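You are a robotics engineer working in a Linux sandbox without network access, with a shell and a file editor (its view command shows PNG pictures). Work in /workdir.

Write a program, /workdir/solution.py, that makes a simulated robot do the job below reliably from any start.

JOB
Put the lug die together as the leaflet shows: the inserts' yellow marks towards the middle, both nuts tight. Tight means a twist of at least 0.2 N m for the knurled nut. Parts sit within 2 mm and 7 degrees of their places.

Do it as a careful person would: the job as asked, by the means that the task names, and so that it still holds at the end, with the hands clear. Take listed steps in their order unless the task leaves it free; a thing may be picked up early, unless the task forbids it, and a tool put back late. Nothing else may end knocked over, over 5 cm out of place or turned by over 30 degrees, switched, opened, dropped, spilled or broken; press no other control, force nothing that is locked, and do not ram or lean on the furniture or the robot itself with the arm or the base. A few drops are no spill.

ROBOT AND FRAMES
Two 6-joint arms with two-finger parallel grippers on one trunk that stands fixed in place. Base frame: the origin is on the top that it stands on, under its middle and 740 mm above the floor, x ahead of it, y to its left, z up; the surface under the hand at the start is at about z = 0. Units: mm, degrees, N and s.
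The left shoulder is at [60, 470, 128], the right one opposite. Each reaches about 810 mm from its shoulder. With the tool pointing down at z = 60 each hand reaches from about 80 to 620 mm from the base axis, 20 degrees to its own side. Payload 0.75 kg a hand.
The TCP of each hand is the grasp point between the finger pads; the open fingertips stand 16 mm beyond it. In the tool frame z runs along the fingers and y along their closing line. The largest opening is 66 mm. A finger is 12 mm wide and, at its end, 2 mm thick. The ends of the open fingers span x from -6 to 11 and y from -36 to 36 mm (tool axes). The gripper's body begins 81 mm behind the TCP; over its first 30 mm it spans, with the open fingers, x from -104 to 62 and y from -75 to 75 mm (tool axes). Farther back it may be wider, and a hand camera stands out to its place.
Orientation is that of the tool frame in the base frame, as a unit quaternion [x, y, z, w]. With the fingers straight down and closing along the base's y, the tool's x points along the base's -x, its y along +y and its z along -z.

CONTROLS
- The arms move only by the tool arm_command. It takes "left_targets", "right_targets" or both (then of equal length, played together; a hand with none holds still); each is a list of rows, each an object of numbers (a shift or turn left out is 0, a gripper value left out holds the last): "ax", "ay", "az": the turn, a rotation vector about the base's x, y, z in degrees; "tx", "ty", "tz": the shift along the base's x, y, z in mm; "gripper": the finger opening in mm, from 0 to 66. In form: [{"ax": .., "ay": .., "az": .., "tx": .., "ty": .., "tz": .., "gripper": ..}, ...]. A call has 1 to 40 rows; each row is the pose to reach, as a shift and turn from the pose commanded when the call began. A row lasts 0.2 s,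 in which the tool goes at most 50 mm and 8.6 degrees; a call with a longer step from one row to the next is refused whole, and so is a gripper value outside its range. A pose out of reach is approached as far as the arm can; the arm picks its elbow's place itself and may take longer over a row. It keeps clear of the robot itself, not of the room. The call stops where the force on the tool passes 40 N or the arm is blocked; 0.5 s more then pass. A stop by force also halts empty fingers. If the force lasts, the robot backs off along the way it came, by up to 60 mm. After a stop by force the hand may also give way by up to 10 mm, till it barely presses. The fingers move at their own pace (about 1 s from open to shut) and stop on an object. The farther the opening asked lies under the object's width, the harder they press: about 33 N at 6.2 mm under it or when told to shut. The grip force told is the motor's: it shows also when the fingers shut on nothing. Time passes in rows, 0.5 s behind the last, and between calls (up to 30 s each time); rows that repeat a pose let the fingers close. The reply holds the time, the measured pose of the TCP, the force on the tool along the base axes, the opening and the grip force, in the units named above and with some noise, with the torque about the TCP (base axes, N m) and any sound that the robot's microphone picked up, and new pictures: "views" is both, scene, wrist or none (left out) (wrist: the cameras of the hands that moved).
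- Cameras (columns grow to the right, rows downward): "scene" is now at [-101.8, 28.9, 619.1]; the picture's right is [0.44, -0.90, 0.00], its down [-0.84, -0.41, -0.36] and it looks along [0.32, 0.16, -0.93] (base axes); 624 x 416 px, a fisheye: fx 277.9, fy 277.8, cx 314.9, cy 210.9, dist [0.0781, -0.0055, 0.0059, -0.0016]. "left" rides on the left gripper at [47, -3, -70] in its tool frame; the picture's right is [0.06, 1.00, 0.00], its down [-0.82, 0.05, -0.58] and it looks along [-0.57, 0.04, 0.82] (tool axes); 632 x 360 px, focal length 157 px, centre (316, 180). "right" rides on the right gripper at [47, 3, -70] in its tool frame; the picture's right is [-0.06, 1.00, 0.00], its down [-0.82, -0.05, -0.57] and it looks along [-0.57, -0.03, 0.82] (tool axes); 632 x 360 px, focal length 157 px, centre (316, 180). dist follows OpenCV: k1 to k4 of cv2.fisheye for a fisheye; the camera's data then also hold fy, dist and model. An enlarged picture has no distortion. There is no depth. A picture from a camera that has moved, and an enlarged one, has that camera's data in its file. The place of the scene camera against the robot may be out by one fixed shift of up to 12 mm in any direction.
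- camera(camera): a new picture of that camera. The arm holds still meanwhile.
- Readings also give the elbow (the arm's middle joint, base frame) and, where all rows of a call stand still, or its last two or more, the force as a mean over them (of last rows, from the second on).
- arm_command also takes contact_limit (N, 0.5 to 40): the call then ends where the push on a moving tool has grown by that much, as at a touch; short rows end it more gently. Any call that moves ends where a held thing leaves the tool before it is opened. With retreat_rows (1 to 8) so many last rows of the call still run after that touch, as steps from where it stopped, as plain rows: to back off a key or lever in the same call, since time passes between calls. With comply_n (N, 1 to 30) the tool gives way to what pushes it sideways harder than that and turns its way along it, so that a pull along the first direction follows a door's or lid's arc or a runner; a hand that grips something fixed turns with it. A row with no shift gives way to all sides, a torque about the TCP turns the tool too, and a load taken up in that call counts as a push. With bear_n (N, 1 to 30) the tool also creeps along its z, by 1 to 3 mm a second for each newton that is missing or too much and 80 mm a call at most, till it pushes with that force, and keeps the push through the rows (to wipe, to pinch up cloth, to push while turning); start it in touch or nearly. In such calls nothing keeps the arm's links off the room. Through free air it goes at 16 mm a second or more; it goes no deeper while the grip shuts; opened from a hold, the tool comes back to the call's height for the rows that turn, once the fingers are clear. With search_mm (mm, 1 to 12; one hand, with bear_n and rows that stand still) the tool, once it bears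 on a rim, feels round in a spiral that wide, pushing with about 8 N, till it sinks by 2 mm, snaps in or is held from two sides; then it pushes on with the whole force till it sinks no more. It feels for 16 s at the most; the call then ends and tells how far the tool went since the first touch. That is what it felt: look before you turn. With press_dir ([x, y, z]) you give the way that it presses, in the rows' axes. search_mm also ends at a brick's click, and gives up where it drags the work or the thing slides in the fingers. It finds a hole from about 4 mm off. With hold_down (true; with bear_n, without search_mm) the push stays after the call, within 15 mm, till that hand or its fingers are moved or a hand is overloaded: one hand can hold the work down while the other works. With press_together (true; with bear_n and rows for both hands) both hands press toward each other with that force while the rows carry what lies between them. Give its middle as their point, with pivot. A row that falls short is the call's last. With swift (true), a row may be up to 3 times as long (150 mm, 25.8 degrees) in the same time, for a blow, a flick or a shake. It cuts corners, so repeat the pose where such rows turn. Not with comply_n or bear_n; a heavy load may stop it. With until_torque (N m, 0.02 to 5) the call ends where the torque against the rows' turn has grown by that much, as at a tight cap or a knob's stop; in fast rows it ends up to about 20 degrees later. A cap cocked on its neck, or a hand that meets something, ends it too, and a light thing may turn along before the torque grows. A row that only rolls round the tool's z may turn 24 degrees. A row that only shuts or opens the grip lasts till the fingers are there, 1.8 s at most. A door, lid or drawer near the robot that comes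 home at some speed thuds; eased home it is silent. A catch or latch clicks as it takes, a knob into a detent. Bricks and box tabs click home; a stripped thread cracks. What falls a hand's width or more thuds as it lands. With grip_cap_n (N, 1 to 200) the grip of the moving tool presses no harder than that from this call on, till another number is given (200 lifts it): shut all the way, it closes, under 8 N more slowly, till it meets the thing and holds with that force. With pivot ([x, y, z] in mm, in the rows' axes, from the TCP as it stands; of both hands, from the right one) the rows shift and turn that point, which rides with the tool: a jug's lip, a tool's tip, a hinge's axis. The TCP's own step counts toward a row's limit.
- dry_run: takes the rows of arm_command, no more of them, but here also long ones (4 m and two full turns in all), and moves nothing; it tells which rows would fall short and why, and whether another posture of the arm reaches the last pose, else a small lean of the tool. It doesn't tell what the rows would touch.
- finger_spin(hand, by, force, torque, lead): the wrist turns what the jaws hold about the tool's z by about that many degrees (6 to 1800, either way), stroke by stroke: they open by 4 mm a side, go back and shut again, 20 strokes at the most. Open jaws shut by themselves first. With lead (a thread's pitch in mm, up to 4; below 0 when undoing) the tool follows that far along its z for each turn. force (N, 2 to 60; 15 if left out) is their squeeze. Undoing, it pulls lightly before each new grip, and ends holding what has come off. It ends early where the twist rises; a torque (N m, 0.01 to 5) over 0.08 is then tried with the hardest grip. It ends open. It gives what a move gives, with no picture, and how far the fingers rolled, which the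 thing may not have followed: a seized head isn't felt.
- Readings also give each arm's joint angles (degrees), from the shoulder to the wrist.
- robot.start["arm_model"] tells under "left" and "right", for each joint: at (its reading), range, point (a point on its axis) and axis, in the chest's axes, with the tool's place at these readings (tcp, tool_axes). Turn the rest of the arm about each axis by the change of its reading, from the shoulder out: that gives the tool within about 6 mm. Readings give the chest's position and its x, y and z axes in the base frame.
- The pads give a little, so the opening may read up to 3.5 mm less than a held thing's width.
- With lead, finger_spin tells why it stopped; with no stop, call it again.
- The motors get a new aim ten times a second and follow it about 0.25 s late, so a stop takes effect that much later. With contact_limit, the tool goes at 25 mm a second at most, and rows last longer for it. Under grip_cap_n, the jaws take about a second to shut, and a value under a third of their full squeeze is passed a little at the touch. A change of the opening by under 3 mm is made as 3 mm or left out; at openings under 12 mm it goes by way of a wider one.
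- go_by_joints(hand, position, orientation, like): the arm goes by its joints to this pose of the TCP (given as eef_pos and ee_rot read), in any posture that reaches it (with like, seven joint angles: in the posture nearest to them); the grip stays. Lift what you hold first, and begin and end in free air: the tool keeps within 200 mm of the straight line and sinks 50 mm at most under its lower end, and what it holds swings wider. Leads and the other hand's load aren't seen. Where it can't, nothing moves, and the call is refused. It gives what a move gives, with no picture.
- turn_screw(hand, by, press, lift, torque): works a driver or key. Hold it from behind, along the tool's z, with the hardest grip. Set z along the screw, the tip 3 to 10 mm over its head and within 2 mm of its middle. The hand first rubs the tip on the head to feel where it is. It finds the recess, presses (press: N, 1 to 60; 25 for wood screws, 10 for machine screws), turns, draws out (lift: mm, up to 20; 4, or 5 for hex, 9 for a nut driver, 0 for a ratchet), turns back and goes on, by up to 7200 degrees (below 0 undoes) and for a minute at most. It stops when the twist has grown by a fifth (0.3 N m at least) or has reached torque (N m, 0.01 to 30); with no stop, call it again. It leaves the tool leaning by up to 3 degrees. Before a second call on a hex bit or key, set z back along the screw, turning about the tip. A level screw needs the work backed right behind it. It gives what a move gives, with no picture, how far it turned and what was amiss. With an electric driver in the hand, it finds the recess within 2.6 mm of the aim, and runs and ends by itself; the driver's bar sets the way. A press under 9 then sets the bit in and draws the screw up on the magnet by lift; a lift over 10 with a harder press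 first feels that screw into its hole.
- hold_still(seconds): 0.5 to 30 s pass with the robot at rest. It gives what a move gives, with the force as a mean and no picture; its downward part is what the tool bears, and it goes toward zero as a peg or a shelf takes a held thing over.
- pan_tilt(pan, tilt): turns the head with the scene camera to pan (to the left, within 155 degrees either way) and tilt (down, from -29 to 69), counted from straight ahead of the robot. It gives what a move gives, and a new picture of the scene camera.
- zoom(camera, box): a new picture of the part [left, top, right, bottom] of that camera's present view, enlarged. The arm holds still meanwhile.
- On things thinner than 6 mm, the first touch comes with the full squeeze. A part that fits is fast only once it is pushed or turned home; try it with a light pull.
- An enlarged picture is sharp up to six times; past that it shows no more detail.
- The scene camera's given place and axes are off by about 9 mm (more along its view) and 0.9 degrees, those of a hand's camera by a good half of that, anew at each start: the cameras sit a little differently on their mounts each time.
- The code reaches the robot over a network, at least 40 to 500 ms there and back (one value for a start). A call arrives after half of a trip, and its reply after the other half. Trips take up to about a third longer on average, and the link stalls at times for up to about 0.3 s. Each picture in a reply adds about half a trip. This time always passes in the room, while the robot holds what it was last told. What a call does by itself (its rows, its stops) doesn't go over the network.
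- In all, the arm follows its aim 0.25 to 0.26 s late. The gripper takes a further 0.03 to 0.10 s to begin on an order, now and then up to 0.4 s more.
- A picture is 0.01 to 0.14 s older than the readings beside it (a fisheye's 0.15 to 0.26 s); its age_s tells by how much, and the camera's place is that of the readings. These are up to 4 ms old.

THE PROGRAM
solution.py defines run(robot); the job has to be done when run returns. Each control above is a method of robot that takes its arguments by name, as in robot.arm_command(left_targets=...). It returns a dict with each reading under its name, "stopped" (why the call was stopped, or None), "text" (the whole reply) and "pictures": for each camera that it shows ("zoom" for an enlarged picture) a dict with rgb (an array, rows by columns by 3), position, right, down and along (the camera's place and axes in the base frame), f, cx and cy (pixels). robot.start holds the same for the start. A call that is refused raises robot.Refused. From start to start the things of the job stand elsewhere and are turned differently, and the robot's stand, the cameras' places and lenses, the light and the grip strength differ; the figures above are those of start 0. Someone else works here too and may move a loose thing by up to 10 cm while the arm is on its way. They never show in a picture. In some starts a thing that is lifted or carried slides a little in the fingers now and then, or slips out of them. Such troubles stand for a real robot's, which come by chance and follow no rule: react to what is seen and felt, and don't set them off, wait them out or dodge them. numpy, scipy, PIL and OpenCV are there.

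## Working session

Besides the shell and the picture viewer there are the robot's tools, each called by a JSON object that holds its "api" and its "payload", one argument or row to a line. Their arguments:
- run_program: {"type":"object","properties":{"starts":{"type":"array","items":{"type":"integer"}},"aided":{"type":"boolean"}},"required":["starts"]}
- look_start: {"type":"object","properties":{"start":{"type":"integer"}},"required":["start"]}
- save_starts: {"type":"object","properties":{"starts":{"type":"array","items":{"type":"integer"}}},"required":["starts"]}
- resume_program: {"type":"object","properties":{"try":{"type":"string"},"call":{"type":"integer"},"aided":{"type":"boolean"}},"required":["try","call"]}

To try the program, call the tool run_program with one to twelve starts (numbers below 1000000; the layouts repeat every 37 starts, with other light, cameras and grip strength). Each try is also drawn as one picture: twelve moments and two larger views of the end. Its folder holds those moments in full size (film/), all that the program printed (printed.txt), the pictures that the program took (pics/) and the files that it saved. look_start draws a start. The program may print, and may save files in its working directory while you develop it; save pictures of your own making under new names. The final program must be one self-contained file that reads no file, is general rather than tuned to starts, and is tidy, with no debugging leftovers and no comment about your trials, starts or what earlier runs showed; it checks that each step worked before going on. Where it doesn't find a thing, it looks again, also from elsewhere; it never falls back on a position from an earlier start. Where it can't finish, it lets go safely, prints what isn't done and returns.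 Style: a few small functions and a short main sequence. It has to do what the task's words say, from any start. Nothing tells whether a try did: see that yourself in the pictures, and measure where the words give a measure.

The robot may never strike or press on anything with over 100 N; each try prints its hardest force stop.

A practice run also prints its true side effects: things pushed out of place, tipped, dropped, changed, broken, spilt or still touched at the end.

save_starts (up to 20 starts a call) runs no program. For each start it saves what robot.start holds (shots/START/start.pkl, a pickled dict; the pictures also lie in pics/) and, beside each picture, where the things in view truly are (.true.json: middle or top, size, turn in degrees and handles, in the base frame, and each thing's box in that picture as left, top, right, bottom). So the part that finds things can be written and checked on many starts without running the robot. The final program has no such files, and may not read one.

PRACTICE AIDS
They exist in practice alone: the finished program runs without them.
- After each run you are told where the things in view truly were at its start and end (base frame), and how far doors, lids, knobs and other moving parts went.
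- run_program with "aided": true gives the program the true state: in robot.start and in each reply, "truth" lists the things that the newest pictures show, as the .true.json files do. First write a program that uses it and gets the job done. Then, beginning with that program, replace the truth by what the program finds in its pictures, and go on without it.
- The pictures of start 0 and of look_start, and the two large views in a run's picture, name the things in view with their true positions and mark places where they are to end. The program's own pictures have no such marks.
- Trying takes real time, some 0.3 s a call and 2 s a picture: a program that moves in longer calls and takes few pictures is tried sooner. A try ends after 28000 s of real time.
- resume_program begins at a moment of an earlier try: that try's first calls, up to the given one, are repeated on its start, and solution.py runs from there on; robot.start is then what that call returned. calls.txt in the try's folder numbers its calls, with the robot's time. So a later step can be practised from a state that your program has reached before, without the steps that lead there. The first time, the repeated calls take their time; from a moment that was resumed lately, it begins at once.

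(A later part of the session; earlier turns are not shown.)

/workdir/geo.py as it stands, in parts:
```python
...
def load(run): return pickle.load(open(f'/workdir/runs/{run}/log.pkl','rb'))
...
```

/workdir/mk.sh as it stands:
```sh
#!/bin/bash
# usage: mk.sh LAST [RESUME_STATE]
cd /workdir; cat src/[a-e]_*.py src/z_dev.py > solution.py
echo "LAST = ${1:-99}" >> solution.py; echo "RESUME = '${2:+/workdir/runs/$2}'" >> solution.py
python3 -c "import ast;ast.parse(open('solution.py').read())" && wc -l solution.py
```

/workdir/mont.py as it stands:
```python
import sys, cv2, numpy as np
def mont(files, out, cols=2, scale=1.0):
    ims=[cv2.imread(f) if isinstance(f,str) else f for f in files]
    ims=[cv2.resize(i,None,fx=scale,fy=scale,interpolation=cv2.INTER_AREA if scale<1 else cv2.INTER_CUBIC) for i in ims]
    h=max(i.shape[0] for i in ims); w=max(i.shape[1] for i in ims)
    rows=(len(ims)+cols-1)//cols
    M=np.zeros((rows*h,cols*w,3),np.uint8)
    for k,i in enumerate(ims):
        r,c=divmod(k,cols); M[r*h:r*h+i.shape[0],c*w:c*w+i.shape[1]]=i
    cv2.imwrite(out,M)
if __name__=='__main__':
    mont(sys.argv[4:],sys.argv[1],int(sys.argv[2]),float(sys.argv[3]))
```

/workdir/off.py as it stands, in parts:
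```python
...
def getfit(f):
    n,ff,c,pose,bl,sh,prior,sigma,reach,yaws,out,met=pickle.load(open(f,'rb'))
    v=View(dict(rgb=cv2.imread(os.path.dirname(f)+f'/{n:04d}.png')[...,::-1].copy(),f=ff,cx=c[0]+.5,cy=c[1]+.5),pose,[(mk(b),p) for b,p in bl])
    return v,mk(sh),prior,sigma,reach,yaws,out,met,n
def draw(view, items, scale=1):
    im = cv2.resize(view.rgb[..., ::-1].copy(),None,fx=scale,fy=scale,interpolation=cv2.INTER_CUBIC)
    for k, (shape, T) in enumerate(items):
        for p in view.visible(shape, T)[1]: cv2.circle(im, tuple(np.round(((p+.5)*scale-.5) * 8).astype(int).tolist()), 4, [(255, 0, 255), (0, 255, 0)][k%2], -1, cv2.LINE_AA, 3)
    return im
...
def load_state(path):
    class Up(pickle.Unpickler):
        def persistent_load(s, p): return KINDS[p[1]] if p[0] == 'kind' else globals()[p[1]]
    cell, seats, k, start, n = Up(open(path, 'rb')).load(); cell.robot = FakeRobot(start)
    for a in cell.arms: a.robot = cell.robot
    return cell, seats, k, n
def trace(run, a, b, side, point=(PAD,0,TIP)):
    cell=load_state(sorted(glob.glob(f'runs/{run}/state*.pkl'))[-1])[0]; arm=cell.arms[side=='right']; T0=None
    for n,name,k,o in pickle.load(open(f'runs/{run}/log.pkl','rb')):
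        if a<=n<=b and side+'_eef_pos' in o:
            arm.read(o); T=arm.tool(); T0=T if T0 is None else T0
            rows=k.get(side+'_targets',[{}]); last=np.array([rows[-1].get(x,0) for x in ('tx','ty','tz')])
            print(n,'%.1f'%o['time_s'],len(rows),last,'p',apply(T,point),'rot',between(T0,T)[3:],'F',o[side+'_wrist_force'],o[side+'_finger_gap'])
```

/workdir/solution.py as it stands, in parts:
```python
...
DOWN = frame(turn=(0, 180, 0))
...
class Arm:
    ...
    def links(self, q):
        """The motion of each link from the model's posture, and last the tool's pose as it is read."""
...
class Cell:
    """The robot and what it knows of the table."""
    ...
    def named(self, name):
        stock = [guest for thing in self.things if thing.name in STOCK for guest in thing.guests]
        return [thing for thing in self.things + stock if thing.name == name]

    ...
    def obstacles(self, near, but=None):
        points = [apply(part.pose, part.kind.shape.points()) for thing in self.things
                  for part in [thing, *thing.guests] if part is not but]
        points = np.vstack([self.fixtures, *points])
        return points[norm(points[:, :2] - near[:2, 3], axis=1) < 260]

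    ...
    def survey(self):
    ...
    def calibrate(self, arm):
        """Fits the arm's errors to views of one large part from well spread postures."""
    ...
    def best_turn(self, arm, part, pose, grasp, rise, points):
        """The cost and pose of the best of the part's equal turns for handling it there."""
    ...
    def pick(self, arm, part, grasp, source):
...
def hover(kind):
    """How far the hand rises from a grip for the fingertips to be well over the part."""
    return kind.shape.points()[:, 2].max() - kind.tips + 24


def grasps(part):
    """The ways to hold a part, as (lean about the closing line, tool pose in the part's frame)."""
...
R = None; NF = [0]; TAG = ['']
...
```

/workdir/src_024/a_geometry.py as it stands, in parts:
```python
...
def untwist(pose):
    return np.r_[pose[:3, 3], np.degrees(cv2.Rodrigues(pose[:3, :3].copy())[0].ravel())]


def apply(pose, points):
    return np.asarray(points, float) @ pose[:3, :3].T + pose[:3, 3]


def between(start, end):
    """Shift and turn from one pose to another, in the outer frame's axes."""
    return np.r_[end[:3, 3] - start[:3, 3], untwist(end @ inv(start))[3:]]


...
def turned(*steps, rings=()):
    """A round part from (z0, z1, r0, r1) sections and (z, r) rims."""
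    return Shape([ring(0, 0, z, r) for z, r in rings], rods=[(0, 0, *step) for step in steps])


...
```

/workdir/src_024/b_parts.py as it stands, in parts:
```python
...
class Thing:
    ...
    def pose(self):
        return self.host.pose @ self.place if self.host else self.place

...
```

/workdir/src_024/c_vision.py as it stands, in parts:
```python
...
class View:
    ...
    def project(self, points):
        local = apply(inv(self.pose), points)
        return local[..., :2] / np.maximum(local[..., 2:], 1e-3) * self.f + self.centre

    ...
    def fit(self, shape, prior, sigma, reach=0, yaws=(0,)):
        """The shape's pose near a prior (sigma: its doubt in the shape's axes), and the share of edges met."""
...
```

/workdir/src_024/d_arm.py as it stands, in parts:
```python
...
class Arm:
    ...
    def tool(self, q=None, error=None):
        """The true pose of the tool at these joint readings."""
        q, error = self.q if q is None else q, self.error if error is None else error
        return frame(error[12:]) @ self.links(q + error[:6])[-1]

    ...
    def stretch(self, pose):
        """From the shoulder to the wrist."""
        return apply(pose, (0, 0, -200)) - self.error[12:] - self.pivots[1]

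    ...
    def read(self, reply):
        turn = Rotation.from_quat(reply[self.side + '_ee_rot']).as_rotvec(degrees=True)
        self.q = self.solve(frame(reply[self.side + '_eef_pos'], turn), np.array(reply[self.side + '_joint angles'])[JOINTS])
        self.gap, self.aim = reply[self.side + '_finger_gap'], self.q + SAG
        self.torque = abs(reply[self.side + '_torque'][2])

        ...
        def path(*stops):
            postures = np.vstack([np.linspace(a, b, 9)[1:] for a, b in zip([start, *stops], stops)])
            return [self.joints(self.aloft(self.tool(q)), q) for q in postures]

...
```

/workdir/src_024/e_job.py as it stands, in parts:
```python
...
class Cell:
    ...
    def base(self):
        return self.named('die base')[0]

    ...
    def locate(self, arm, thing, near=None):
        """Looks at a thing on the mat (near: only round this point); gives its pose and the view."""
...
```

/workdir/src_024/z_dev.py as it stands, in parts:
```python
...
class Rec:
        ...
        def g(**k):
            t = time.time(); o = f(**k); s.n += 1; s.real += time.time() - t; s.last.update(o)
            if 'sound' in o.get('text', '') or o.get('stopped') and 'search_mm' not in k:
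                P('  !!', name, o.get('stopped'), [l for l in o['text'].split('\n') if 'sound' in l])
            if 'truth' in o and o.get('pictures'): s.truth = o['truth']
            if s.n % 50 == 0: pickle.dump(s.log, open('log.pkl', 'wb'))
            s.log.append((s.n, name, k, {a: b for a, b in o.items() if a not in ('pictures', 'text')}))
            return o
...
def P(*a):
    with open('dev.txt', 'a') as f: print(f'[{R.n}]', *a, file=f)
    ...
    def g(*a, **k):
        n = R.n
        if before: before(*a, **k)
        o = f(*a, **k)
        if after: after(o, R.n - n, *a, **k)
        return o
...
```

```bash
cd /workdir && cat > an2.py <<'EOF'
from off import *
from itertools import groupby
D=pickle.load(open(sys.argv[1],'rb')); prev=D[0]
for tag,G in groupby(D,lambda d:d[0]):
    G=list(G); q=np.array([g[1] for g in G])-prev[1]; P=np.array([between(prev[3],g[3]) for g in G]); print(tag,prev[1].round())
    for j in range(6):
        if np.ptp(q[:,j])>.2: print('  j%d'%j,' '.join('%5.2f'%v for v in q[:,j]))
    for j in range(6):
        if np.ptp(P[:,j])>(.5 if j<3 else .2): print('  '+'xyzabc'[j]+' ',' '.join('%5.*f'%(1+(j>2),v) for v in P[:,j]))
    prev=G[-1]
EOF
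python3 an2.py runs/027_start4/x.pkl
```

```text
rollF [52. 17. 78.  0. 85. 32.]
  j0  0.00 -0.01  0.03  0.02 -0.06 -0.02 -0.11 -0.22 -0.19 -0.17
  j2  0.00  0.04  0.26  0.30  0.38  0.51  0.56  0.62  0.88  0.84
  j3  0.00  0.00  0.09  0.17  0.02  0.09  0.42  0.58  0.43  0.27
  j4  0.00 -0.03 -0.26 -0.37 -0.62 -0.70 -0.73 -0.75 -1.09 -1.08
  j5  0.00 -0.12 -0.45 -0.24 -0.18 -0.28 -0.40 -0.64 -0.49 -0.20
  x    0.0   0.0  -0.5  -0.6   0.7   0.1  -0.3  -0.2   0.1   0.5
  y    0.0  -0.1   0.2   0.5   0.2   0.4   0.6   0.3   0.1   0.0
  z    0.0  -0.1  -0.8  -0.9  -1.3  -2.3  -2.5  -2.6  -3.2  -3.2
  a   0.00  0.00  0.11  0.23  0.27  0.25  0.43  0.52  0.56  0.47
  b   0.00 -0.00  0.02  0.04 -0.19 -0.07  0.19  0.32  0.10 -0.03
  c   0.00  0.11  0.47  0.25  0.11  0.25  0.25  0.36  0.25 -0.00
j1F [52. 17. 79.  1. 84. 32.]
  j1 -0.00  0.01  0.01  0.01  0.07 -0.01 -0.02 -0.03  0.06  0.12  0.44  0.75  0.99  0.96  1.19  1.41
  j2  0.02  0.03  0.03  0.03 -0.02  0.15  0.21  0.25  0.18  0.21  0.37  0.23  0.10  0.22  0.21  0.14
  j3  0.33  0.40  0.41  0.41  0.41  0.33  0.17  0.17  0.24  0.41  0.22  0.11  0.12  0.28  0.10  0.24
  j4 -0.00  0.07  0.07  0.07  0.06 -0.12 -0.17 -0.22 -0.15 -0.22 -0.22  0.01 -0.27 -0.35 -0.09  0.08
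  j5 -0.11 -0.26 -0.37 -0.50 -0.28 -0.51 -0.25 -0.22 -0.11 -0.73 -0.50 -0.36 -0.09 -0.71 -0.36 -0.38
  x   -0.5  -0.8  -0.8  -0.7  -0.5  -0.3   0.0  -0.2  -0.3  -0.5  -0.2   0.0   0.8   0.3   0.4  -0.1
  y    0.3   0.2   0.2   0.1   0.3  -0.0  -0.3  -0.2   0.0   0.4  -0.4  -0.6   0.8   0.9  -0.1  -0.0
  z   -0.1  -0.2  -0.2  -0.2  -0.4  -0.7  -0.9  -1.1  -1.4  -2.0  -5.3  -7.0  -8.2  -8.6 -10.3 -11.7
  a   0.19  0.17  0.17  0.17  0.17  0.19  0.09  0.09  0.07  0.17 -0.32 -0.70 -0.57 -0.48 -0.97 -1.14
  b   0.27  0.38  0.38  0.38  0.38  0.26  0.13  0.13  0.25  0.37  0.52  0.69  0.60  0.73  0.87  1.19
  c   0.00  0.14  0.25  0.36  0.14  0.36  0.13  0.13  0.00  0.59  0.36  0.25  0.00  0.59  0.25  0.25
j4F [52. 18. 79.  1. 84. 32.]
  j2 -0.10  0.13  0.01  0.10  0.06  0.36  0.33  0.48  0.43  0.38  0.34  0.28  0.37  0.23
  j3 -0.15 -0.08 -0.25 -0.17 -0.18 -0.18 -0.04 -0.04 -0.21 -0.22 -0.15 -0.14 -0.06 -0.23
  j4 -0.16 -0.17  0.16  0.03  0.17 -0.09  0.38  0.16  0.49  0.52  0.79  0.82  0.70  1.07
  j5  0.27  0.04  0.32  0.19  0.30  0.19  0.25 -0.11  0.27 -0.06  0.14  0.27  0.09  0.53
  x    1.0   0.0   0.1  -0.2  -0.2  -0.6  -1.5  -1.5  -1.7  -1.6  -2.2  -2.1  -2.1  -2.4
  y    0.5   0.0  -0.8  -0.5  -0.9  -1.0  -2.2  -2.1  -3.1  -3.0  -3.5  -3.4  -3.4  -4.0
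  z   -0.2  -0.3  -0.5  -0.7  -0.9  -2.2  -2.4  -2.5  -2.5  -2.4  -2.3  -2.2  -2.3  -2.2
  a   0.04  0.02 -0.34 -0.23 -0.36 -0.36 -0.67 -0.53 -0.89 -0.89 -1.05 -1.05 -0.93 -1.29
  b  -0.23 -0.11 -0.06 -0.04  0.05  0.05  0.46  0.37  0.42  0.42  0.63  0.63  0.65  0.70
  c  -0.25  0.00 -0.24 -0.11 -0.24 -0.11 -0.24  0.12 -0.22  0.12 -0.10 -0.24 -0.10 -0.46
downF [52. 19. 79.  1. 85. 32.]
  j1  0.01 -0.02  0.02  0.06  0.10  0.08  0.11  0.11  0.16  0.21  0.19  0.22  0.28  0.28
  j2 -0.00  0.12  0.30  0.50  0.52  1.02  1.07  1.24  1.76  1.74  1.93  2.48  2.47  2.89
  j3  0.08  0.17  0.26  0.10  0.17  0.17  0.17  0.02  0.10  0.17  0.27  0.27  0.35  0.35
  j4 -0.24 -0.41 -0.71 -0.96 -0.93 -1.42 -1.48 -1.84 -2.32 -2.26 -2.66 -3.25 -3.21 -3.80
  j5 -0.52 -0.49 -0.53 -0.24 -0.48 -0.41 -0.66 -0.59 -0.43 -0.53 -0.58 -0.38 -0.49 -0.71
  x    0.5   0.1   0.2   0.5   0.1   0.0   0.2   0.6   0.3  -0.1   0.2   0.2  -0.3  -0.3
  y    0.7   1.1   1.4   1.2   1.3   0.8   0.7   1.0   0.5   0.7   1.2   0.7   1.0   1.2
  z   -0.1  -0.5  -1.8  -3.1  -3.5  -6.0  -6.4  -7.4 -10.4 -10.7 -11.5 -14.6 -15.0 -17.2
  a   0.25  0.37  0.48  0.38  0.37  0.36  0.37  0.41  0.38  0.37  0.61  0.61  0.59  0.73
  b  -0.07 -0.05 -0.03 -0.16 -0.05 -0.05 -0.05 -0.27 -0.16 -0.05 -0.12 -0.12 -0.01 -0.10
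  c   0.47  0.47  0.46  0.22  0.47  0.35  0.58  0.58  0.35  0.47  0.46  0.22  0.35  0.57
down [52. 19. 82.  1. 81. 31.]
  j1  0.09  0.03  0.02  0.01  0.11  0.08  0.12  0.12  0.15  0.17  0.14  0.14  0.14  0.26
  j2 -0.06  0.08  0.13  0.18  0.05  0.21  0.21  0.25  0.30  0.57  0.67  0.75  0.80  0.68
  j4  0.13  0.06  0.01 -0.03  0.00 -0.30 -0.25 -0.30 -0.46 -0.66 -0.73 -0.74 -0.87 -0.86
  j5 -0.01  0.08  0.07  0.06  0.05  0.46  0.42  0.43  0.48  0.40  0.40  0.47  0.42  0.39
  x   -0.0  -0.1  -0.1  -0.1   0.3   0.7   0.6   0.5   0.7   0.5   0.4   0.1   0.2   0.7
  y   -0.2  -0.6  -0.7  -0.8  -0.5  -0.4  -0.5  -0.5  -0.2  -0.7  -0.9  -1.1  -0.9  -0.6
  z   -0.4  -0.6  -0.8  -1.0  -1.1  -1.7  -2.0  -2.2  -2.7  -4.2  -4.5  -4.9  -5.2  -5.5
  b   0.09  0.09  0.09  0.09  0.09 -0.14 -0.02 -0.02 -0.14 -0.02 -0.02 -0.04 -0.02 -0.02
  c   0.00 -0.11 -0.11 -0.11 -0.11 -0.47 -0.47 -0.47 -0.47 -0.47 -0.47 -0.47 -0.47 -0.47
tan [52. 19. 83.  1. 80. 32.]
  j0  0.07  0.06  0.07  0.09  0.15  0.16  0.18  0.23  0.24  0.31  0.35  0.35  0.40  0.42  0.53  0.54
  j1 -0.02 -0.03 -0.01  0.00  0.01  0.03  0.04  0.09  0.19  0.21  0.23  0.24  0.23  0.24  0.21  0.20
  j4 -0.09 -0.06 -0.08 -0.10 -0.14 -0.15 -0.18 -0.12  0.06  0.05 -0.00 -0.04 -0.06 -0.11 -0.12 -0.14
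  j5  0.10  0.19  0.09  0.22  0.28  0.29  0.30  0.37  0.39  0.46  0.49  0.49  0.55  0.56  0.67  0.68
  x   -0.1  -0.5  -0.5  -0.6  -1.0  -1.0  -1.1  -1.2  -1.3  -1.7  -1.9  -1.9  -2.3  -2.4  -3.2  -3.3
  y   -0.1  -0.3  -0.2  -0.1   0.2   0.3   0.4   0.4   0.4   0.8   1.0   1.0   1.2   1.3   1.7   1.7
  z   -0.4  -0.6  -0.8  -0.9  -1.1  -1.2  -1.4  -1.6  -1.8  -1.9  -2.2  -2.4  -2.5  -2.8  -2.7  -2.8
  a  -0.09 -0.11 -0.11 -0.11 -0.11 -0.11 -0.11 -0.23 -0.36 -0.36 -0.36 -0.36 -0.36 -0.36 -0.36 -0.36
```

```bash
cd /workdir
cat > an5.py <<'EOF'
from off import *
rows=[]
for run in sorted(glob.glob('runs/024_*')):
    cell=load_state(sorted(glob.glob(f'{run}/state*.pkl'))[-1])[0]
    for n,name,k,o in pickle.load(open(f'{run}/log.pkl','rb')):
        if name!='arm_command': continue
        side='left' if 'left_targets' in k else 'right'; arm=cell.arms[side=='right']; arm.read(o)
        st=norm(arm.stretch(arm.tool())); F=norm(o[side+'_wrist_force']); heavy=53<arm.gap<54.5
        if len(k[side+'_targets'])>4 and 'search_mm' not in k: rows.append((st,F,heavy))
        if o['stopped'] and 'search_mm' not in k: print(run[9:],n,side,'%.0f'%st,'gap',arm.gap,'z %.0f'%arm.tool()[2,3],len(k[side+'_targets']),o['stopped'][:110])
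r=np.array(rows)
for h in (0,1):
    for a,b in ((0,450),(450,500),(500,540),(540,560),(560,575),(575,585),(585,610)):
        m=(r[:,2]==h)&(r[:,0]>=a)&(r[:,0]<b)
        if m.any(): print(h,a,b,m.sum(),np.percentile(r[m,1],[50,90,100]).round(1))
EOF
python3 an5.py
```

```text
start10 416 right 598 gap 53.8 z 107 18 stopped in row 3 (right hand): the force on the tool passed its limit at 40 N (the readings are from after the
start10 420 right 596 gap 53.8 z 103 26 stopped in row 2 (right hand): the force on the tool passed its limit at 40 N (the readings are from after the
start10 424 right 595 gap 53.8 z 97 26 stopped in row 3 (right hand): the force on the tool passed its limit at 40 N (the readings are from after the
start10 428 right 594 gap 53.8 z 97 26 stopped in row 3 (right hand): the force on the tool passed its limit at 40 N (the readings are from after the
start12 405 right 594 gap 53.9 z 105 18 stopped in row 5 (right hand): the force on the tool passed its limit at 40 N (the readings are from after the
start12 409 right 593 gap 53.9 z 101 26 stopped in row 3 (right hand): the force on the tool passed its limit at 40 N (the readings are from after the
start12 413 right 592 gap 53.9 z 99 26 stopped in row 3 (right hand): the force on the tool passed its limit at 40 N (the readings are from after the
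start12 417 right 593 gap 53.9 z 103 26 stopped in row 4 (right hand): the force on the tool passed its limit at 40 N (the readings are from after the
start19 155 left 409 gap 0.0 z 68 5 stopped in row 5 (left hand): the held thing left the tool; the commanded pose is now the measured one
start2 434 right 597 gap 53.8 z 107 26 stopped in row 4 (right hand): the force on the tool passed its limit at 40 N (the readings are from after the
start2 438 right 597 gap 53.8 z 115 26 stopped in row 3 (right hand): the force on the tool passed its limit at 40 N (the readings are from after the
start2 442 right 595 gap 53.8 z 104 26 stopped in row 4 (right hand): the force on the tool passed its limit at 40 N (the readings are from after the
start2 446 right 594 gap 53.8 z 99 26 stopped in row 3 (right hand): the force on the tool passed its limit at 40 N (the readings are from after the
start3 530 right 579 gap 53.7 z 117 26 stopped in row 4 (right hand): the force on the tool passed its limit at 40 N (the readings are from after the
start3 534 right 582 gap 53.7 z 126 26 stopped in row 4 (right hand): the force on the tool passed its limit at 40 N (the readings are from after the
start3 538 right 587 gap 53.7 z 133 26 stopped in row 4 (right hand): the force on the tool passed its limit at 40 N (the readings are from after the
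start5 382 left 532 gap 10.6 z 88 3 stopped in row 3 (left hand): the force on the tool passed its limit at 42 N (the readings are from after the 
start5 662 left 600 gap 53.7 z 101 16 stopped in row 3 (left hand): the arm was blocked; the commanded pose is now the measured one
start5 665 left 597 gap 53.7 z 83 5 stopped in row 4 (left hand): the force on the tool passed its limit at 40 N (the readings are from after the 
start5 669 left 597 gap 53.7 z 84 26 stopped in row 2 (left hand): the force on the tool passed its limit at 40 N (the readings are from after the 
start5 672 left 596 gap 53.7 z 88 6 stopped in row 6 (left hand): the force on the tool passed its limit at 40 N (the readings are from after the 
start6 443 right 596 gap 53.8 z 110 26 stopped in row 4 (right hand): the force on the tool passed its limit at 40 N (the readings are from after the
start6 447 right 594 gap 53.8 z 99 26 stopped in row 3 (right hand): the force on the tool passed its limit at 40 N (the readings are from after the
start6 451 right 593 gap 53.8 z 93 26 stopped in row 3 (right hand): the force on the tool passed its limit at 40 N (the readings are from after the
start6 455 right 593 gap 53.8 z 100 26 stopped in row 3 (right hand): the force on the tool passed its limit at 40 N (the readings are from after the
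start7 468 right 578 gap 53.8 z 107 18 stopped in row 5 (right hand): the force on the tool passed its limit at 40 N (the readings are from after the
start7 472 right 578 gap 53.8 z 108 26 stopped in row 4 (right hand): the force on the tool passed its limit at 40 N (the readings are from after the
start7 476 right 582 gap 53.8 z 110 26 stopped in row 4 (right hand): the force on the tool passed its limit at 40 N (the readings are from after the
start7 480 right 586 gap 53.8 z 107 26 stopped in row 4 (right hand): the force on the tool passed its limit at 40 N (the readings are from after the
start8 196 left 315 gap 0.0 z 100 8 stopped in row 4 (left hand): the held thing left the tool; the commanded pose is now the measured one
start8 233 left 325 gap 0.0 z 124 8 stopped in row 6 (left hand): the held thing left the tool; the commanded pose is now the measured one
start8 542 right 485 gap 0.0 z 111 5 stopped in row 5 (right hand): the held thing left the tool; the commanded pose is now the measured one
0 0 450 731 [ 3.6  7.3 12.5]
0 450 500 190 [ 5.8 12.2 14.3]
0 500 540 213 [ 5.7 13.3 16.9]
0 540 560 131 [ 6.8 14.6 19.7]
0 560 575 77 [ 8.7 17.1 20.1]
0 575 585 38 [ 9.  15.4 19.1]
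0 585 610 59 [10.5 18.9 25.1]
1 0 450 13 [ 9.9 12.1 12.5]
1 450 500 10 [10.  12.7 12.8]
1 500 540 13 [12.6 14.1 14.8]
1 540 560 9 [13.8 15.8 18.8]
1 560 575 13 [11.3 14.1 19.5]
1 575 585 13 [11.9 20.  20.7]
1 585 610 40 [19.5 25.8 31.1]
```

```bash
cd /workdir && awk -F'[][]' '$2>=500' runs/024_start8/dev.txt | grep -v "  fit\|SURVEY" | head -24 | cut -c1-150; echo; awk -F'[][]' '$2>=366 && $2<384' runs/024_start5/dev.txt | cut -c1-150; python3 - <<'EOF'
import json,glob,numpy as np
out={}
for d in sorted(glob.glob('/workdir/shots/*'),key=lambda s:int(s.split('/')[-1])):
    seen={}
    for f in glob.glob(d+'/pics/*.true.json'):
        t=json.load(open(f)); t=t.get('things',t) if isinstance(t,dict) else t
        for x in t: seen[(x['name'],tuple(np.round(x['centre'][:2])))]=x
    for (n,c),x in seen.items(): out.setdefault(n,[]).append(min(np.hypot(c[0]-60,c[1]-470*s) for s in (1,-1)))
for n,v in out.items(): print(n,len(v),np.sort(v)[[0,1,-4,-3,-2,-1]].round() if len(v)>4 else v)
EOF
```

```text
[502]   sink 8.89 in 5 [ 0.03  0.02  8.89 -0.49 -0.09 -0.04] F [-0.2, 8.2, -0.4]
[503]   feel 0.08 [-0.47  0.23  0.08 -1.75 -0.49  0.59] 930.2  ['h: [-0.3, 0.9, -1.5]']
[505]   grip 22.0 -> 21.6
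[506] CHECK
[507] ===== STEP 9 holder plate real 1226 robot 1169 sim 935.2
[507] PICK right holder plate [267.61 -42.28  85.08] lean 0 q [ 65.  30.  87.   2.  58. -22.]
[515]   settle 1.5 in 1 [-0.3   0.52 -1.13 -0.01  0.06  0.08]
[516]   settle 1 in 1 [ 0.52 -0.85 -0.28  0.17 -0.22  0.08]
[520]   settle 0.7 in 4 [-0.16  0.06  0.5  -0.07  0.02 -0.08]
[521]   grip 0 -> 53.8
[522] PUT holder plate [ 0.  0. 51.] turn 0
[526]   hold 157 met 0.83 best 0.91  [-0.05 -0.06 -0.    0.01 -0.08  0.06] gap 53.8
[534]   settle 0.45 in 6 [ 0.12  1.05  1.75  0.55 -0.26 -0.2 ]
[537]   sink 34.14 in 3 [ 1.1   1.53 34.14  0.84 -0.02  0.01] F [0.1, 1.8, 7.9]
[538]   feel 12.10 [ 0.25  0.3  12.1   2.5   0.54  0.17] 995.4  it sank and bears again, or is held from two sides; the com [' [-0.6, -1.8, -22.2]']
[540]   sink 10.70 in 2 [ 0.21  0.1  10.7   0.32  0.05  0.02] F [0.9, -1.9, 9.1]
[541]   feel 10.10 [-0.18  0.33 10.1   0.52  0.51 -0.43] 1014.9  ['h: [-0.2, 0.1, -0.6]']
[542]   !! arm_command stopped in row 5 (right hand): the held thing left the tool; the commanded pose is now the measured one []
[542] TROUBLE fill Trouble the right arm was stopped: stopped in row 5 (right hand): the held thing left the tool; the commanded pose is now the measu
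[542] RECOVER
[543]   grip 0 -> 0.0
[544]   grip 10.0 -> 10.0
[561] TROUBLE survey Trouble the die is not in sight
[561] TROUBLE recover Trouble the die is not in sight

[366]   grip 0 -> 10.6
[367] PUT spring [40.5  0.  27. ] turn 0
[372]   hold 79 met 0.79 best 0.79  [ 0.54 -0.25  0.17 -0.04  0.13 -0.  ] gap 10.6
[373]   fit 80 locate met 0.75 n 453 f 587 [ 0.45 -0.65  0.14 -0.13  0.2  -0.13]
[380]   settle 0.45 in 6 [ 2.14 -0.34  6.25 -0.49 -0.45 -0.04]
[382]   !! arm_command stopped in row 3 (left hand): the force on the tool passed its limit at 42 N (the readings are from after the stop); the comman
[382] TROUBLE fill Trouble the left arm was stopped: stopped in row 3 (left hand): the force on the tool passed its limit at 42 N (the readings are fr
[382] RECOVER
[383]   grip 0 -> 10.6
die base 20 [314. 437. 497. 502. 509. 509.]
spacer rail 40 [151. 163. 460. 489. 502. 517.]
ejector plate 20 [185. 188. 419. 485. 501. 554.]
ejector pin 47 [157. 185. 336. 344. 345. 364.]
return spring 32 [192. 200. 460. 478. 492. 512.]
holder plate 20 [363. 401. 565. 572. 581. 590.]
runner block 20 [188. 248. 477. 484. 533. 592.]
cavity insert 40 [158. 182. 493. 503. 507. 515.]
sprue cone 12 [180. 352. 412. 461. 466. 511.]
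washer 27 [242. 242. 387. 388. 403. 435.]
knurled nut 18 [185. 202. 468. 472. 546. 577.]
washer rest 7 [254. 260. 297. 319. 351. 383.]
core pin 9 [253. 258. 311. 318. 319. 350.]
pin stand 2 [np.float64(213.4689672996991), np.float64(273.74805935385183)]
die leaflet 4 [np.float64(704.6453008429135), np.float64(687.6801582131042), np.float64(668.2252614201292), np.float64(668.2252614201292)]
```

```bash
cd /workdir && cat > x4.py <<'EOF'
def experiment(R):
    cell = Cell(R); cell.survey(); part = cell.named('holder plate')[0]
    arm = min(cell.arms, key=lambda a: norm(a.stretch(part.pose @ DOWN))); cell.calibrate(arm)
    grasp = next(grasps(part))[1]
    cost, source = cell.best_turn(arm, part, part.pose, grasp, hover(part.kind), cell.obstacles(part.pose, part))
    cell.pick(arm, part, grasp, source)
    KEYS = ('tx', 'ty', 'tz', 'ax', 'ay', 'az')
    def go(tag, dq, n):
        a = arm.aim; dq = np.array(dq, float)
        rows = [between(arm.links(a)[-1], arm.links(a + dq * s)[-1]) for s in [*np.linspace(0, 1, n + 1)[1:], 1]]
        o = R.arm_command(**{arm.side + '_targets': [dict(zip(KEYS, r.tolist())) for r in rows]}); arm.read(o)
        if not o['stopped']: arm.aim = a + dq
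        F = np.array(o[arm.side + '_wrist_force']); s = arm.stretch(arm.tool()); u = s / norm(s)
        P(tag, 'st %.0f z %.0f' % (norm(s), arm.tool()[2, 3]), 'F', F, 'radial %.1f' % (F @ u), 'q', arm.q[[1, 2]], 'lag', (arm.aim - arm.q)[[1, 2]], o['stopped'])
    go('still', [0] * 6, 1)
    for _ in range(3): go('j1-', [0, -3, 0, 0, 3, 0], 4)
    for _ in range(2): go('j2+', [0, 0, 2, 0, -2, 0], 4)
    for _ in range(2): go('j2-', [0, 0, -2, 0, 2, 0], 4)
    for _ in range(3): go('both slow', [0, -1, 2, 0, -1, 0], 4)
    for _ in range(2): go('both 1.5/row', [0, -3, 6, 0, -3, 0], 4)
    for _ in range(2): go('both 3/row', [0, -6, 12, 0, -6, 0], 4)
EOF
./mk.sh 0; cat x4.py >> solution.py; python3 - <<'EOF'
import json,glob,numpy as np
for d in sorted(glob.glob('/workdir/shots/*'),key=lambda s:int(s.split('/')[-1])):
    seen={}
    for f in glob.glob(d+'/pics/*.true.json'):
        t=json.load(open(f)); t=t.get('things',t) if isinstance(t,dict) else t
        for x in t: seen[x['name']]=x
    c=seen['holder plate']['centre']; s=np.sign(c[1]); b=np.degrees(np.arctan2(c[1]-470*s,c[0]-60)); B=seen['die base']['centre']
    print(d.split('/')[-1],'holder %.0f'%np.hypot(c[0]-60,c[1]-470*s),'off-radial %.0f'%abs((seen['holder plate']['yaw']-b+90)%180-90),c[:2],'base',B[:2],'%.0f %.0f'%tuple(np.hypot(B[0]-60,B[1]-470*s) for s in (1,-1)))
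EOF
```

```text
1333 solution.py
0 holder 510 off-radial 64 [402.0, -91.0] base [222.0, -64.0] 558 437
1 holder 540 off-radial 39 [406.0, -55.0] base [283.0, 34.0] 490 551
2 holder 528 off-radial 33 [332.0, 18.0] base [229.0, -40.0] 537 462
3 holder 497 off-radial 32 [254.0, 12.0] base [135.0, 37.0] 439 513
4 holder 363 off-radial 35 [413.0, 386.0] base [220.0, 13.0] 484 509
5 holder 572 off-radial 51 [404.0, 13.0] base [188.0, -11.0] 498 477
6 holder 590 off-radial 45 [432.0, -12.0] base [231.0, -34.0] 532 468
7 holder 542 off-radial 38 [392.0, -42.0] base [206.0, -53.0] 543 442
8 holder 474 off-radial 21 [268.0, -44.0] base [117.0, -27.0] 500 447
9 holder 532 off-radial 14 [349.0, -23.0] base [214.0, 0.0] 495 495
10 holder 560 off-radial 23 [411.0, -34.0] base [290.0, -24.0] 545 502
11 holder 544 off-radial 64 [404.0, -49.0] base [244.0, 35.0] 472 537
12 holder 565 off-radial 32 [427.0, -40.0] base [223.0, 1.0] 497 498
13 holder 541 off-radial 55 [387.0, 39.0] base [232.0, -27.0] 526 475
14 holder 522 off-radial 34 [399.0, -73.0] base [256.0, 0.0] 509 509
15 holder 401 off-radial 33 [409.0, 272.0] base [206.0, -17.0] 508 476
16 holder 581 off-radial 40 [426.0, -19.0] base [256.0, 0.0] 509 509
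17 holder 513 off-radial 32 [335.0, -37.0] base [222.0, 39.0] 460 534
18 holder 511 off-radial 37 [358.0, -55.0] base [217.0, 16.0] 480 511
19 holder 545 off-radial 58 [353.0, 11.0] base [8.0, -160.0] 632 314
```

```bash
cd /workdir && grep -h PICK runs/024_*/dev.txt | grep -v "lean -\?0" | cut -c1-110 | head; python3 - <<'EOF'
from off import *
trace('024_start5',373,383,'left')
cell,seats,k,n=load_state('runs/024_start5/state07.pkl'); print(untwist(cell.base.pose))
L={n:o for n,name,k,o in pickle.load(open('runs/024_start5/log.pkl','rb'))}
for n in (374,378,380,382): print(L[n]['left_joint angles'],L[n]['left_elbow'])
EOF
ls runs/024_start5/fits | grep "^037"; ls runs/024_start5/film
```

```text
[336] PICK right spring [ 316.13 -187.21   45.  ] lean 15 q [ 46.   8. 122.   3.  38.   6.]
[392] PICK right spring [  99.9  -193.49   90.  ] lean 15 q [ 76.  -9. 143.  10.  34. -13.]
[173] PICK left ejector plate [187.85 332.56  22.24] lean -15 q [ 33.  -8. 147.  16.  52.  43.]
[127] PICK left rail [  17.04  213.86 -152.83] lean -15 q [109.   4. 128. -14.  59. -37.]
[369] PICK right spring [ 284.62 -380.77   15.  ] lean 15 q [ 24. -17. 152.  -7.  32.  13.]
[165] PICK left ejector plate [152.93 314.51 -22.06] lean -15 q [ 52.  -5. 143.   6.  55.  26.]
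[314] PICK left spring [246.7  212.55 -60.  ] lean 15 q [ 54.  -1. 135.   1.  31.  -7.]
[355] PICK left spring [199.14 156.72 -75.  ] lean 15 q [ 65.   3. 130.   3.  33. -11.]
[95] PICK right rail [259.55 -10.29   9.85] lean 30 q [ 77.  30.  92. -38.  54.  83.]
[271] PICK right ejector plate [ 269.44   89.35 -179.97] lean -15 q [  75.   58.   38.  -17.   83. -108.]
374 670.9 3 [ 0.9   1.59 -0.03] p [188.75  27.33  73.1 ] rot [0. 0. 0.] F [2.3, -10.8, 4.3] 10.6
375 672.2 3 [ 1.07  0.98 -6.99] p [190.07  27.47  72.62] rot [-0.57 -0.05 -0.16] F [1.8, -10.0, 10.8] 10.6
376 673.4 3 [-0.25  0.7  -6.5 ] p [190.13  27.52  72.44] rot [-0.73  0.11 -0.06] F [1.6, -8.6, 14.3] 10.6
377 674.7 3 [-0.35  0.61 -6.3 ] p [190.47  27.57  72.34] rot [-0.9  -0.05 -0.07] F [0.6, 0.1, 17.3] 10.6
378 675.9 3 [-0.66  0.52 -6.21] p [190.78  27.86  72.43] rot [-0.58 -0.1   0.24] F [2.5, -6.2, 25.0] 10.6
379 677.3 3 [-0.95  0.31 -6.3 ] p [191.18  27.86  72.33] rot [-0.58 -0.08  0.08] F [0.1, -0.3, 28.9] 10.6
380 678.8 3 [-1.36  0.31 -6.2 ] p [191.74  28.29  72.41] rot [-0.5  -0.31 -0.03] F [2.1, -1.4, 34.0] 10.6
381 680.0 3 [-1.88 -0.02 -4.04] p [192.15  28.29  72.31] rot [-0.51 -0.32  0.05] F [-0.1, 8.3, 32.9] 10.6
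382 681.2 3 [ 0.04 -0.12 -4.01] p [192.53  28.06  72.22] rot [-0.59 -0.26  0.22] F [0.7, -5.1, 6.7] 10.6
383 682.5 3 [0. 0. 0.] p [192.55  28.04  72.42] rot [-0.67 -0.34  0.21] F [1.7, -4.7, 3.6] 10.6
[187.4  -11.1    0.     0.     0.    87.26]
[75.8, 34.2, 0.0, 67.6, -5.6, 93.1, 162.0] [113.1, 258.9, 342.9]
[75.6, 33.8, 0.0, 68.3, -5.6, 92.2, 162.0] [114.1, 261.0, 344.0]
[75.5, 33.7, 0.0, 68.4, -5.7, 92.1, 161.8] [114.1, 261.0, 344.0]
[75.4, 33.7, 0.0, 68.4, -5.8, 92.0, 161.9] [114.1, 261.0, 344.0]
0372.png
0372_079_hold.jpg
0372_079_hold.pkl
0373.png
0373_080_locate.jpg
0373_080_locate.pkl
00_0s.png
01_43s.png
02_99s.png
03_150s.png
04_217s.png
05_312s.png
06_463s.png
07_637s.png
08_786s.png
09_896s.png
10_1125s.png
11_1263s.png
```

```bash
cd /workdir && grep -n "STEP 1[89]" -A7 runs/024_start9/dev.txt | cut -c1-140 | head -20; cat > an6.py <<'EOF'
from off import *
ims=[]
fs=[f for f in sorted(glob.glob('runs/024_start9/fits/*locate.pkl')) if int(os.path.basename(f)[:4])>685]
for f in fs:
    v,sh,prior,sigma,reach,yaws,out,met,n=getfit(f)
    if len(sh.rods)!=2 or sh.solids: continue
    r=[]
    for sz in (.7,2,5):
        p,m=v.fit(sh,prior,(10,10,sz,.3,.3,5),reach,yaws); p,m=v.fit(sh,p,(10,10,sz,.3,.3,5)); r.append('%.2f z%.1f'%(m,p[2,3]))
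    print(n,reach,'%.2f'%met,r,v.pose[:3,3]-out[:3,3],v.f)
    if reach==5: ims.append(draw(v,[(sh,p)]))
cv2.imwrite('v/a.png',np.hstack(ims[:2]))
EOF
python3 an6.py
```

```text
324:[697] ===== STEP 18 nut real 1849 robot 1792 sim 1249.8
325-[697] PICK right nut [ 314.5  -143.74   44.99] lean 0 q [ 51.  21. 101.   1.  59.   2.]
326-[702]   fit 188 locate met 0.64 n 102 f 910 [ 2.15 -0.11  2.34  0.06 -0.1  -0.02]
327-[703]   settle 1.5 in 1 [-0.34  0.58 -0.59 -0.05  0.08  0.12]
328-[708]   settle 1 in 5 [ 0.69  0.01  0.88  0.16 -0.07  0.04]
329-[712]   settle 0.7 in 4 [ 1.22  0.85 -1.32  0.11 -0.22  0.01]
330-[713]   grip 0 -> 26.5
331-[714] PUT nut [63.  0. 76.] turn -30
--
341:[733] ===== STEP 19 nut real 2044 robot 1987 sim 1321.7
342-[733] PICK right nut [ 521.81 -313.17  -60.01] lean 0 q [18. 34. 79.  1. 68. 74.]
343-[738]   fit 193 locate met 0.21 n 103 f 910 [ 5.57 -0.99  0.36  0.   -0.   -0.  ]
344-[739]   fit 194 locate met 0.31 n 103 f 545 [ 5.85 -1.79  0.25 -0.01 -0.01 -0.  ]
345-[739] TROUBLE fill Trouble the nut is not where it was
346-[739] RECOVER
347-[740]   grip 45.5 -> 45.6
348-[757] SURVEY 4 [('die', 215, -1, 96), ('pin', 222, -300, -122), ('was', 343, -280, 86), ('nut', 522, -313, 0)]
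702 5 0.64 ['0.76 z3.3', '0.81 z4.0', '0.81 z4.0'] [-30.14 -23.92 125.63] 909.9
738 5 0.21 ['0.48 z2.7', '0.79 z5.6', '0.78 z5.6'] [-20.6   35.19 126.38] 909.9
739 20 0.31 ['0.34 z0.5', '0.78 z5.5', '0.78 z5.6'] [-20.89  35.98 126.49] 544.9
761 5 0.27 ['0.27 z-0.7', '0.28 z-2.7', '0.28 z-3.8'] [-19.    34.49 126.66] 909.9
762 20 0.33 ['0.37 z0.5', '0.78 z5.4', '0.77 z5.6'] [-19.86  37.04 126.07] 543.2
784 5 0.25 ['0.42 z2.3', '0.75 z5.5', '0.78 z5.6'] [-20.35  33.71 127.06] 896.7
785 20 0.33 ['0.34 z0.6', '0.77 z5.4', '0.76 z5.6'] [-20.55  34.23 127.11] 538.0
807 5 0.24 ['0.24 z-0.7', '0.28 z-3.0', '0.26 z-4.9'] [-18.84  34.02 125.48] 896.7
808 20 0.32 ['0.35 z0.6', '0.79 z5.4', '0.79 z5.5'] [-19.55  36.58 124.79] 538.0
```

```bash
cd /workdir && cat > an7.py <<'EOF'
from off import *
ims=[]
for f in sorted(glob.glob('runs/024_start9/fits/070[2]*locate.pkl')+glob.glob('runs/024_start9/fits/0738*locate.pkl')+glob.glob('runs/024_start9/fits/071[0-9]*hold.pkl')+glob.glob('runs/024_start9/fits/073[0-3]*guest.pkl')):
    v,sh,prior,sigma,reach,yaws,out,met,n=getfit(f)
    p=out
    if 'locate.pkl' in f: p,m=v.fit(sh,prior,(10,10,5,.3,.3,5),20); p,m=v.fit(sh,p,(10,10,5,.3,.3,5))
    im=draw(v,[(sh,p)]); c=v.project(apply(p,(0,0,14))).astype(int); im=cv2.copyMakeBorder(im,200,200,200,200,0)[c[1]+60:c[1]+340,c[0]+60:c[0]+340]
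    ims.append(cv2.resize(im,None,fx=1.3,fy=1.3)); print(f,met)
cv2.imwrite('v/a.png',np.hstack(ims))
EOF
python3 an7.py; python3 - <<'EOF'
import json,glob
seen={}
for f in glob.glob('/workdir/shots/*/pics/*.true.json'):
    t=json.load(open(f)); t=t.get('things',t) if isinstance(t,dict) else t
    for x in t: seen[x['name']]=x
for n,x in seen.items(): print(n,x.get('size'))
EOF
```

```text
runs/024_start9/fits/0702_188_locate.pkl 0.64154905
runs/024_start9/fits/0718_189_hold.pkl 0.695445
runs/024_start9/fits/0733_192_locate_guest.pkl 0.7560051
runs/024_start9/fits/0738_193_locate.pkl 0.2108787
die base [180.0, 85.0, 86.0]
spacer rail [22.0, 56.0, 34.0]
ejector plate [100.0, 50.0, 10.0]
ejector pin [8.0, 8.0, 51.0]
return spring [12.0, 12.0, 23.0]
holder plate [150.0, 54.0, 14.0]
runner block [20.0, 41.0, 16.0]
cavity insert [32.0, 41.0, 16.0]
sprue cone [12.0, 12.0, 30.0]
washer [18.0, 17.0, 2.0]
knurled nut [28.0, 26.0, 22.0]
washer rest [100.0, 40.0, 16.0]
pin stand [135.0, 75.0, 14.0]
die leaflet [420.0, 193.0, 265.0]
core pin [5.0, 5.0, 24.0]
```

View /workdir/v/a.png

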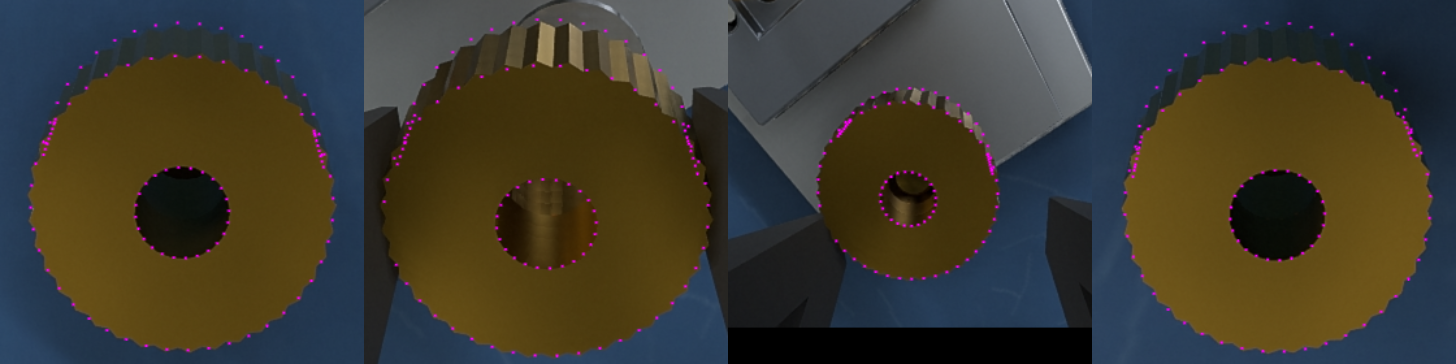

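```bash
cd /workdir && cat > an7.py <<'EOF'
from off import *
fs=sorted(glob.glob('runs/024_start9/fits/070[2]*locate.pkl')+glob.glob('runs/024_start9/fits/07[36][128]*locate.pkl')[1:]+glob.glob('runs/024_start9/fits/071[0-9]*hold.pkl')+glob.glob('runs/024_start9/fits/073[0-3]*guest.pkl'))
for R_,r,zl in ((13.8,4.3,12),(14,4.35,12),(14,4.35,13),(14.2,4.4,12)):
  out_=[]
  for f in fs:
    v,sh,prior,sigma,reach,yaws,out,met,n=getfit(f)
    if len(sh.rods)!=2 or sh.solids: continue
    sh=turned((0,zl,8,8),(zl,22,R_-.3,R_-.3),rings=[(22,R_),(22,r),(zl,R_)])
    s=(10,10,3,.3,.3,5); p,m=v.fit(sh,prior,s,max(reach,3)); p,m=v.fit(sh,p,s); out_.append('%.2f z%.1f'%(m,(p-prior)[2,3]))
  print(R_,r,zl,out_)
EOF
python3 an7.py
```

```text
13.8 4.3 12 ['0.90 z1.1', '0.87 z-1.0', '0.78 z-0.9', '0.86 z2.7', '0.85 z2.6']
14 4.35 12 ['0.90 z-0.3', '0.86 z-1.8', '0.78 z-1.9', '0.87 z1.2', '0.89 z1.1']
14 4.35 13 ['0.85 z-0.0', '0.82 z-1.7', '0.79 z-1.8', '0.85 z1.5', '0.87 z1.5']
14.2 4.4 12 ['0.89 z-1.7', '0.85 z-2.8', '0.78 z-3.0', '0.86 z-0.2', '0.89 z-0.3']
```

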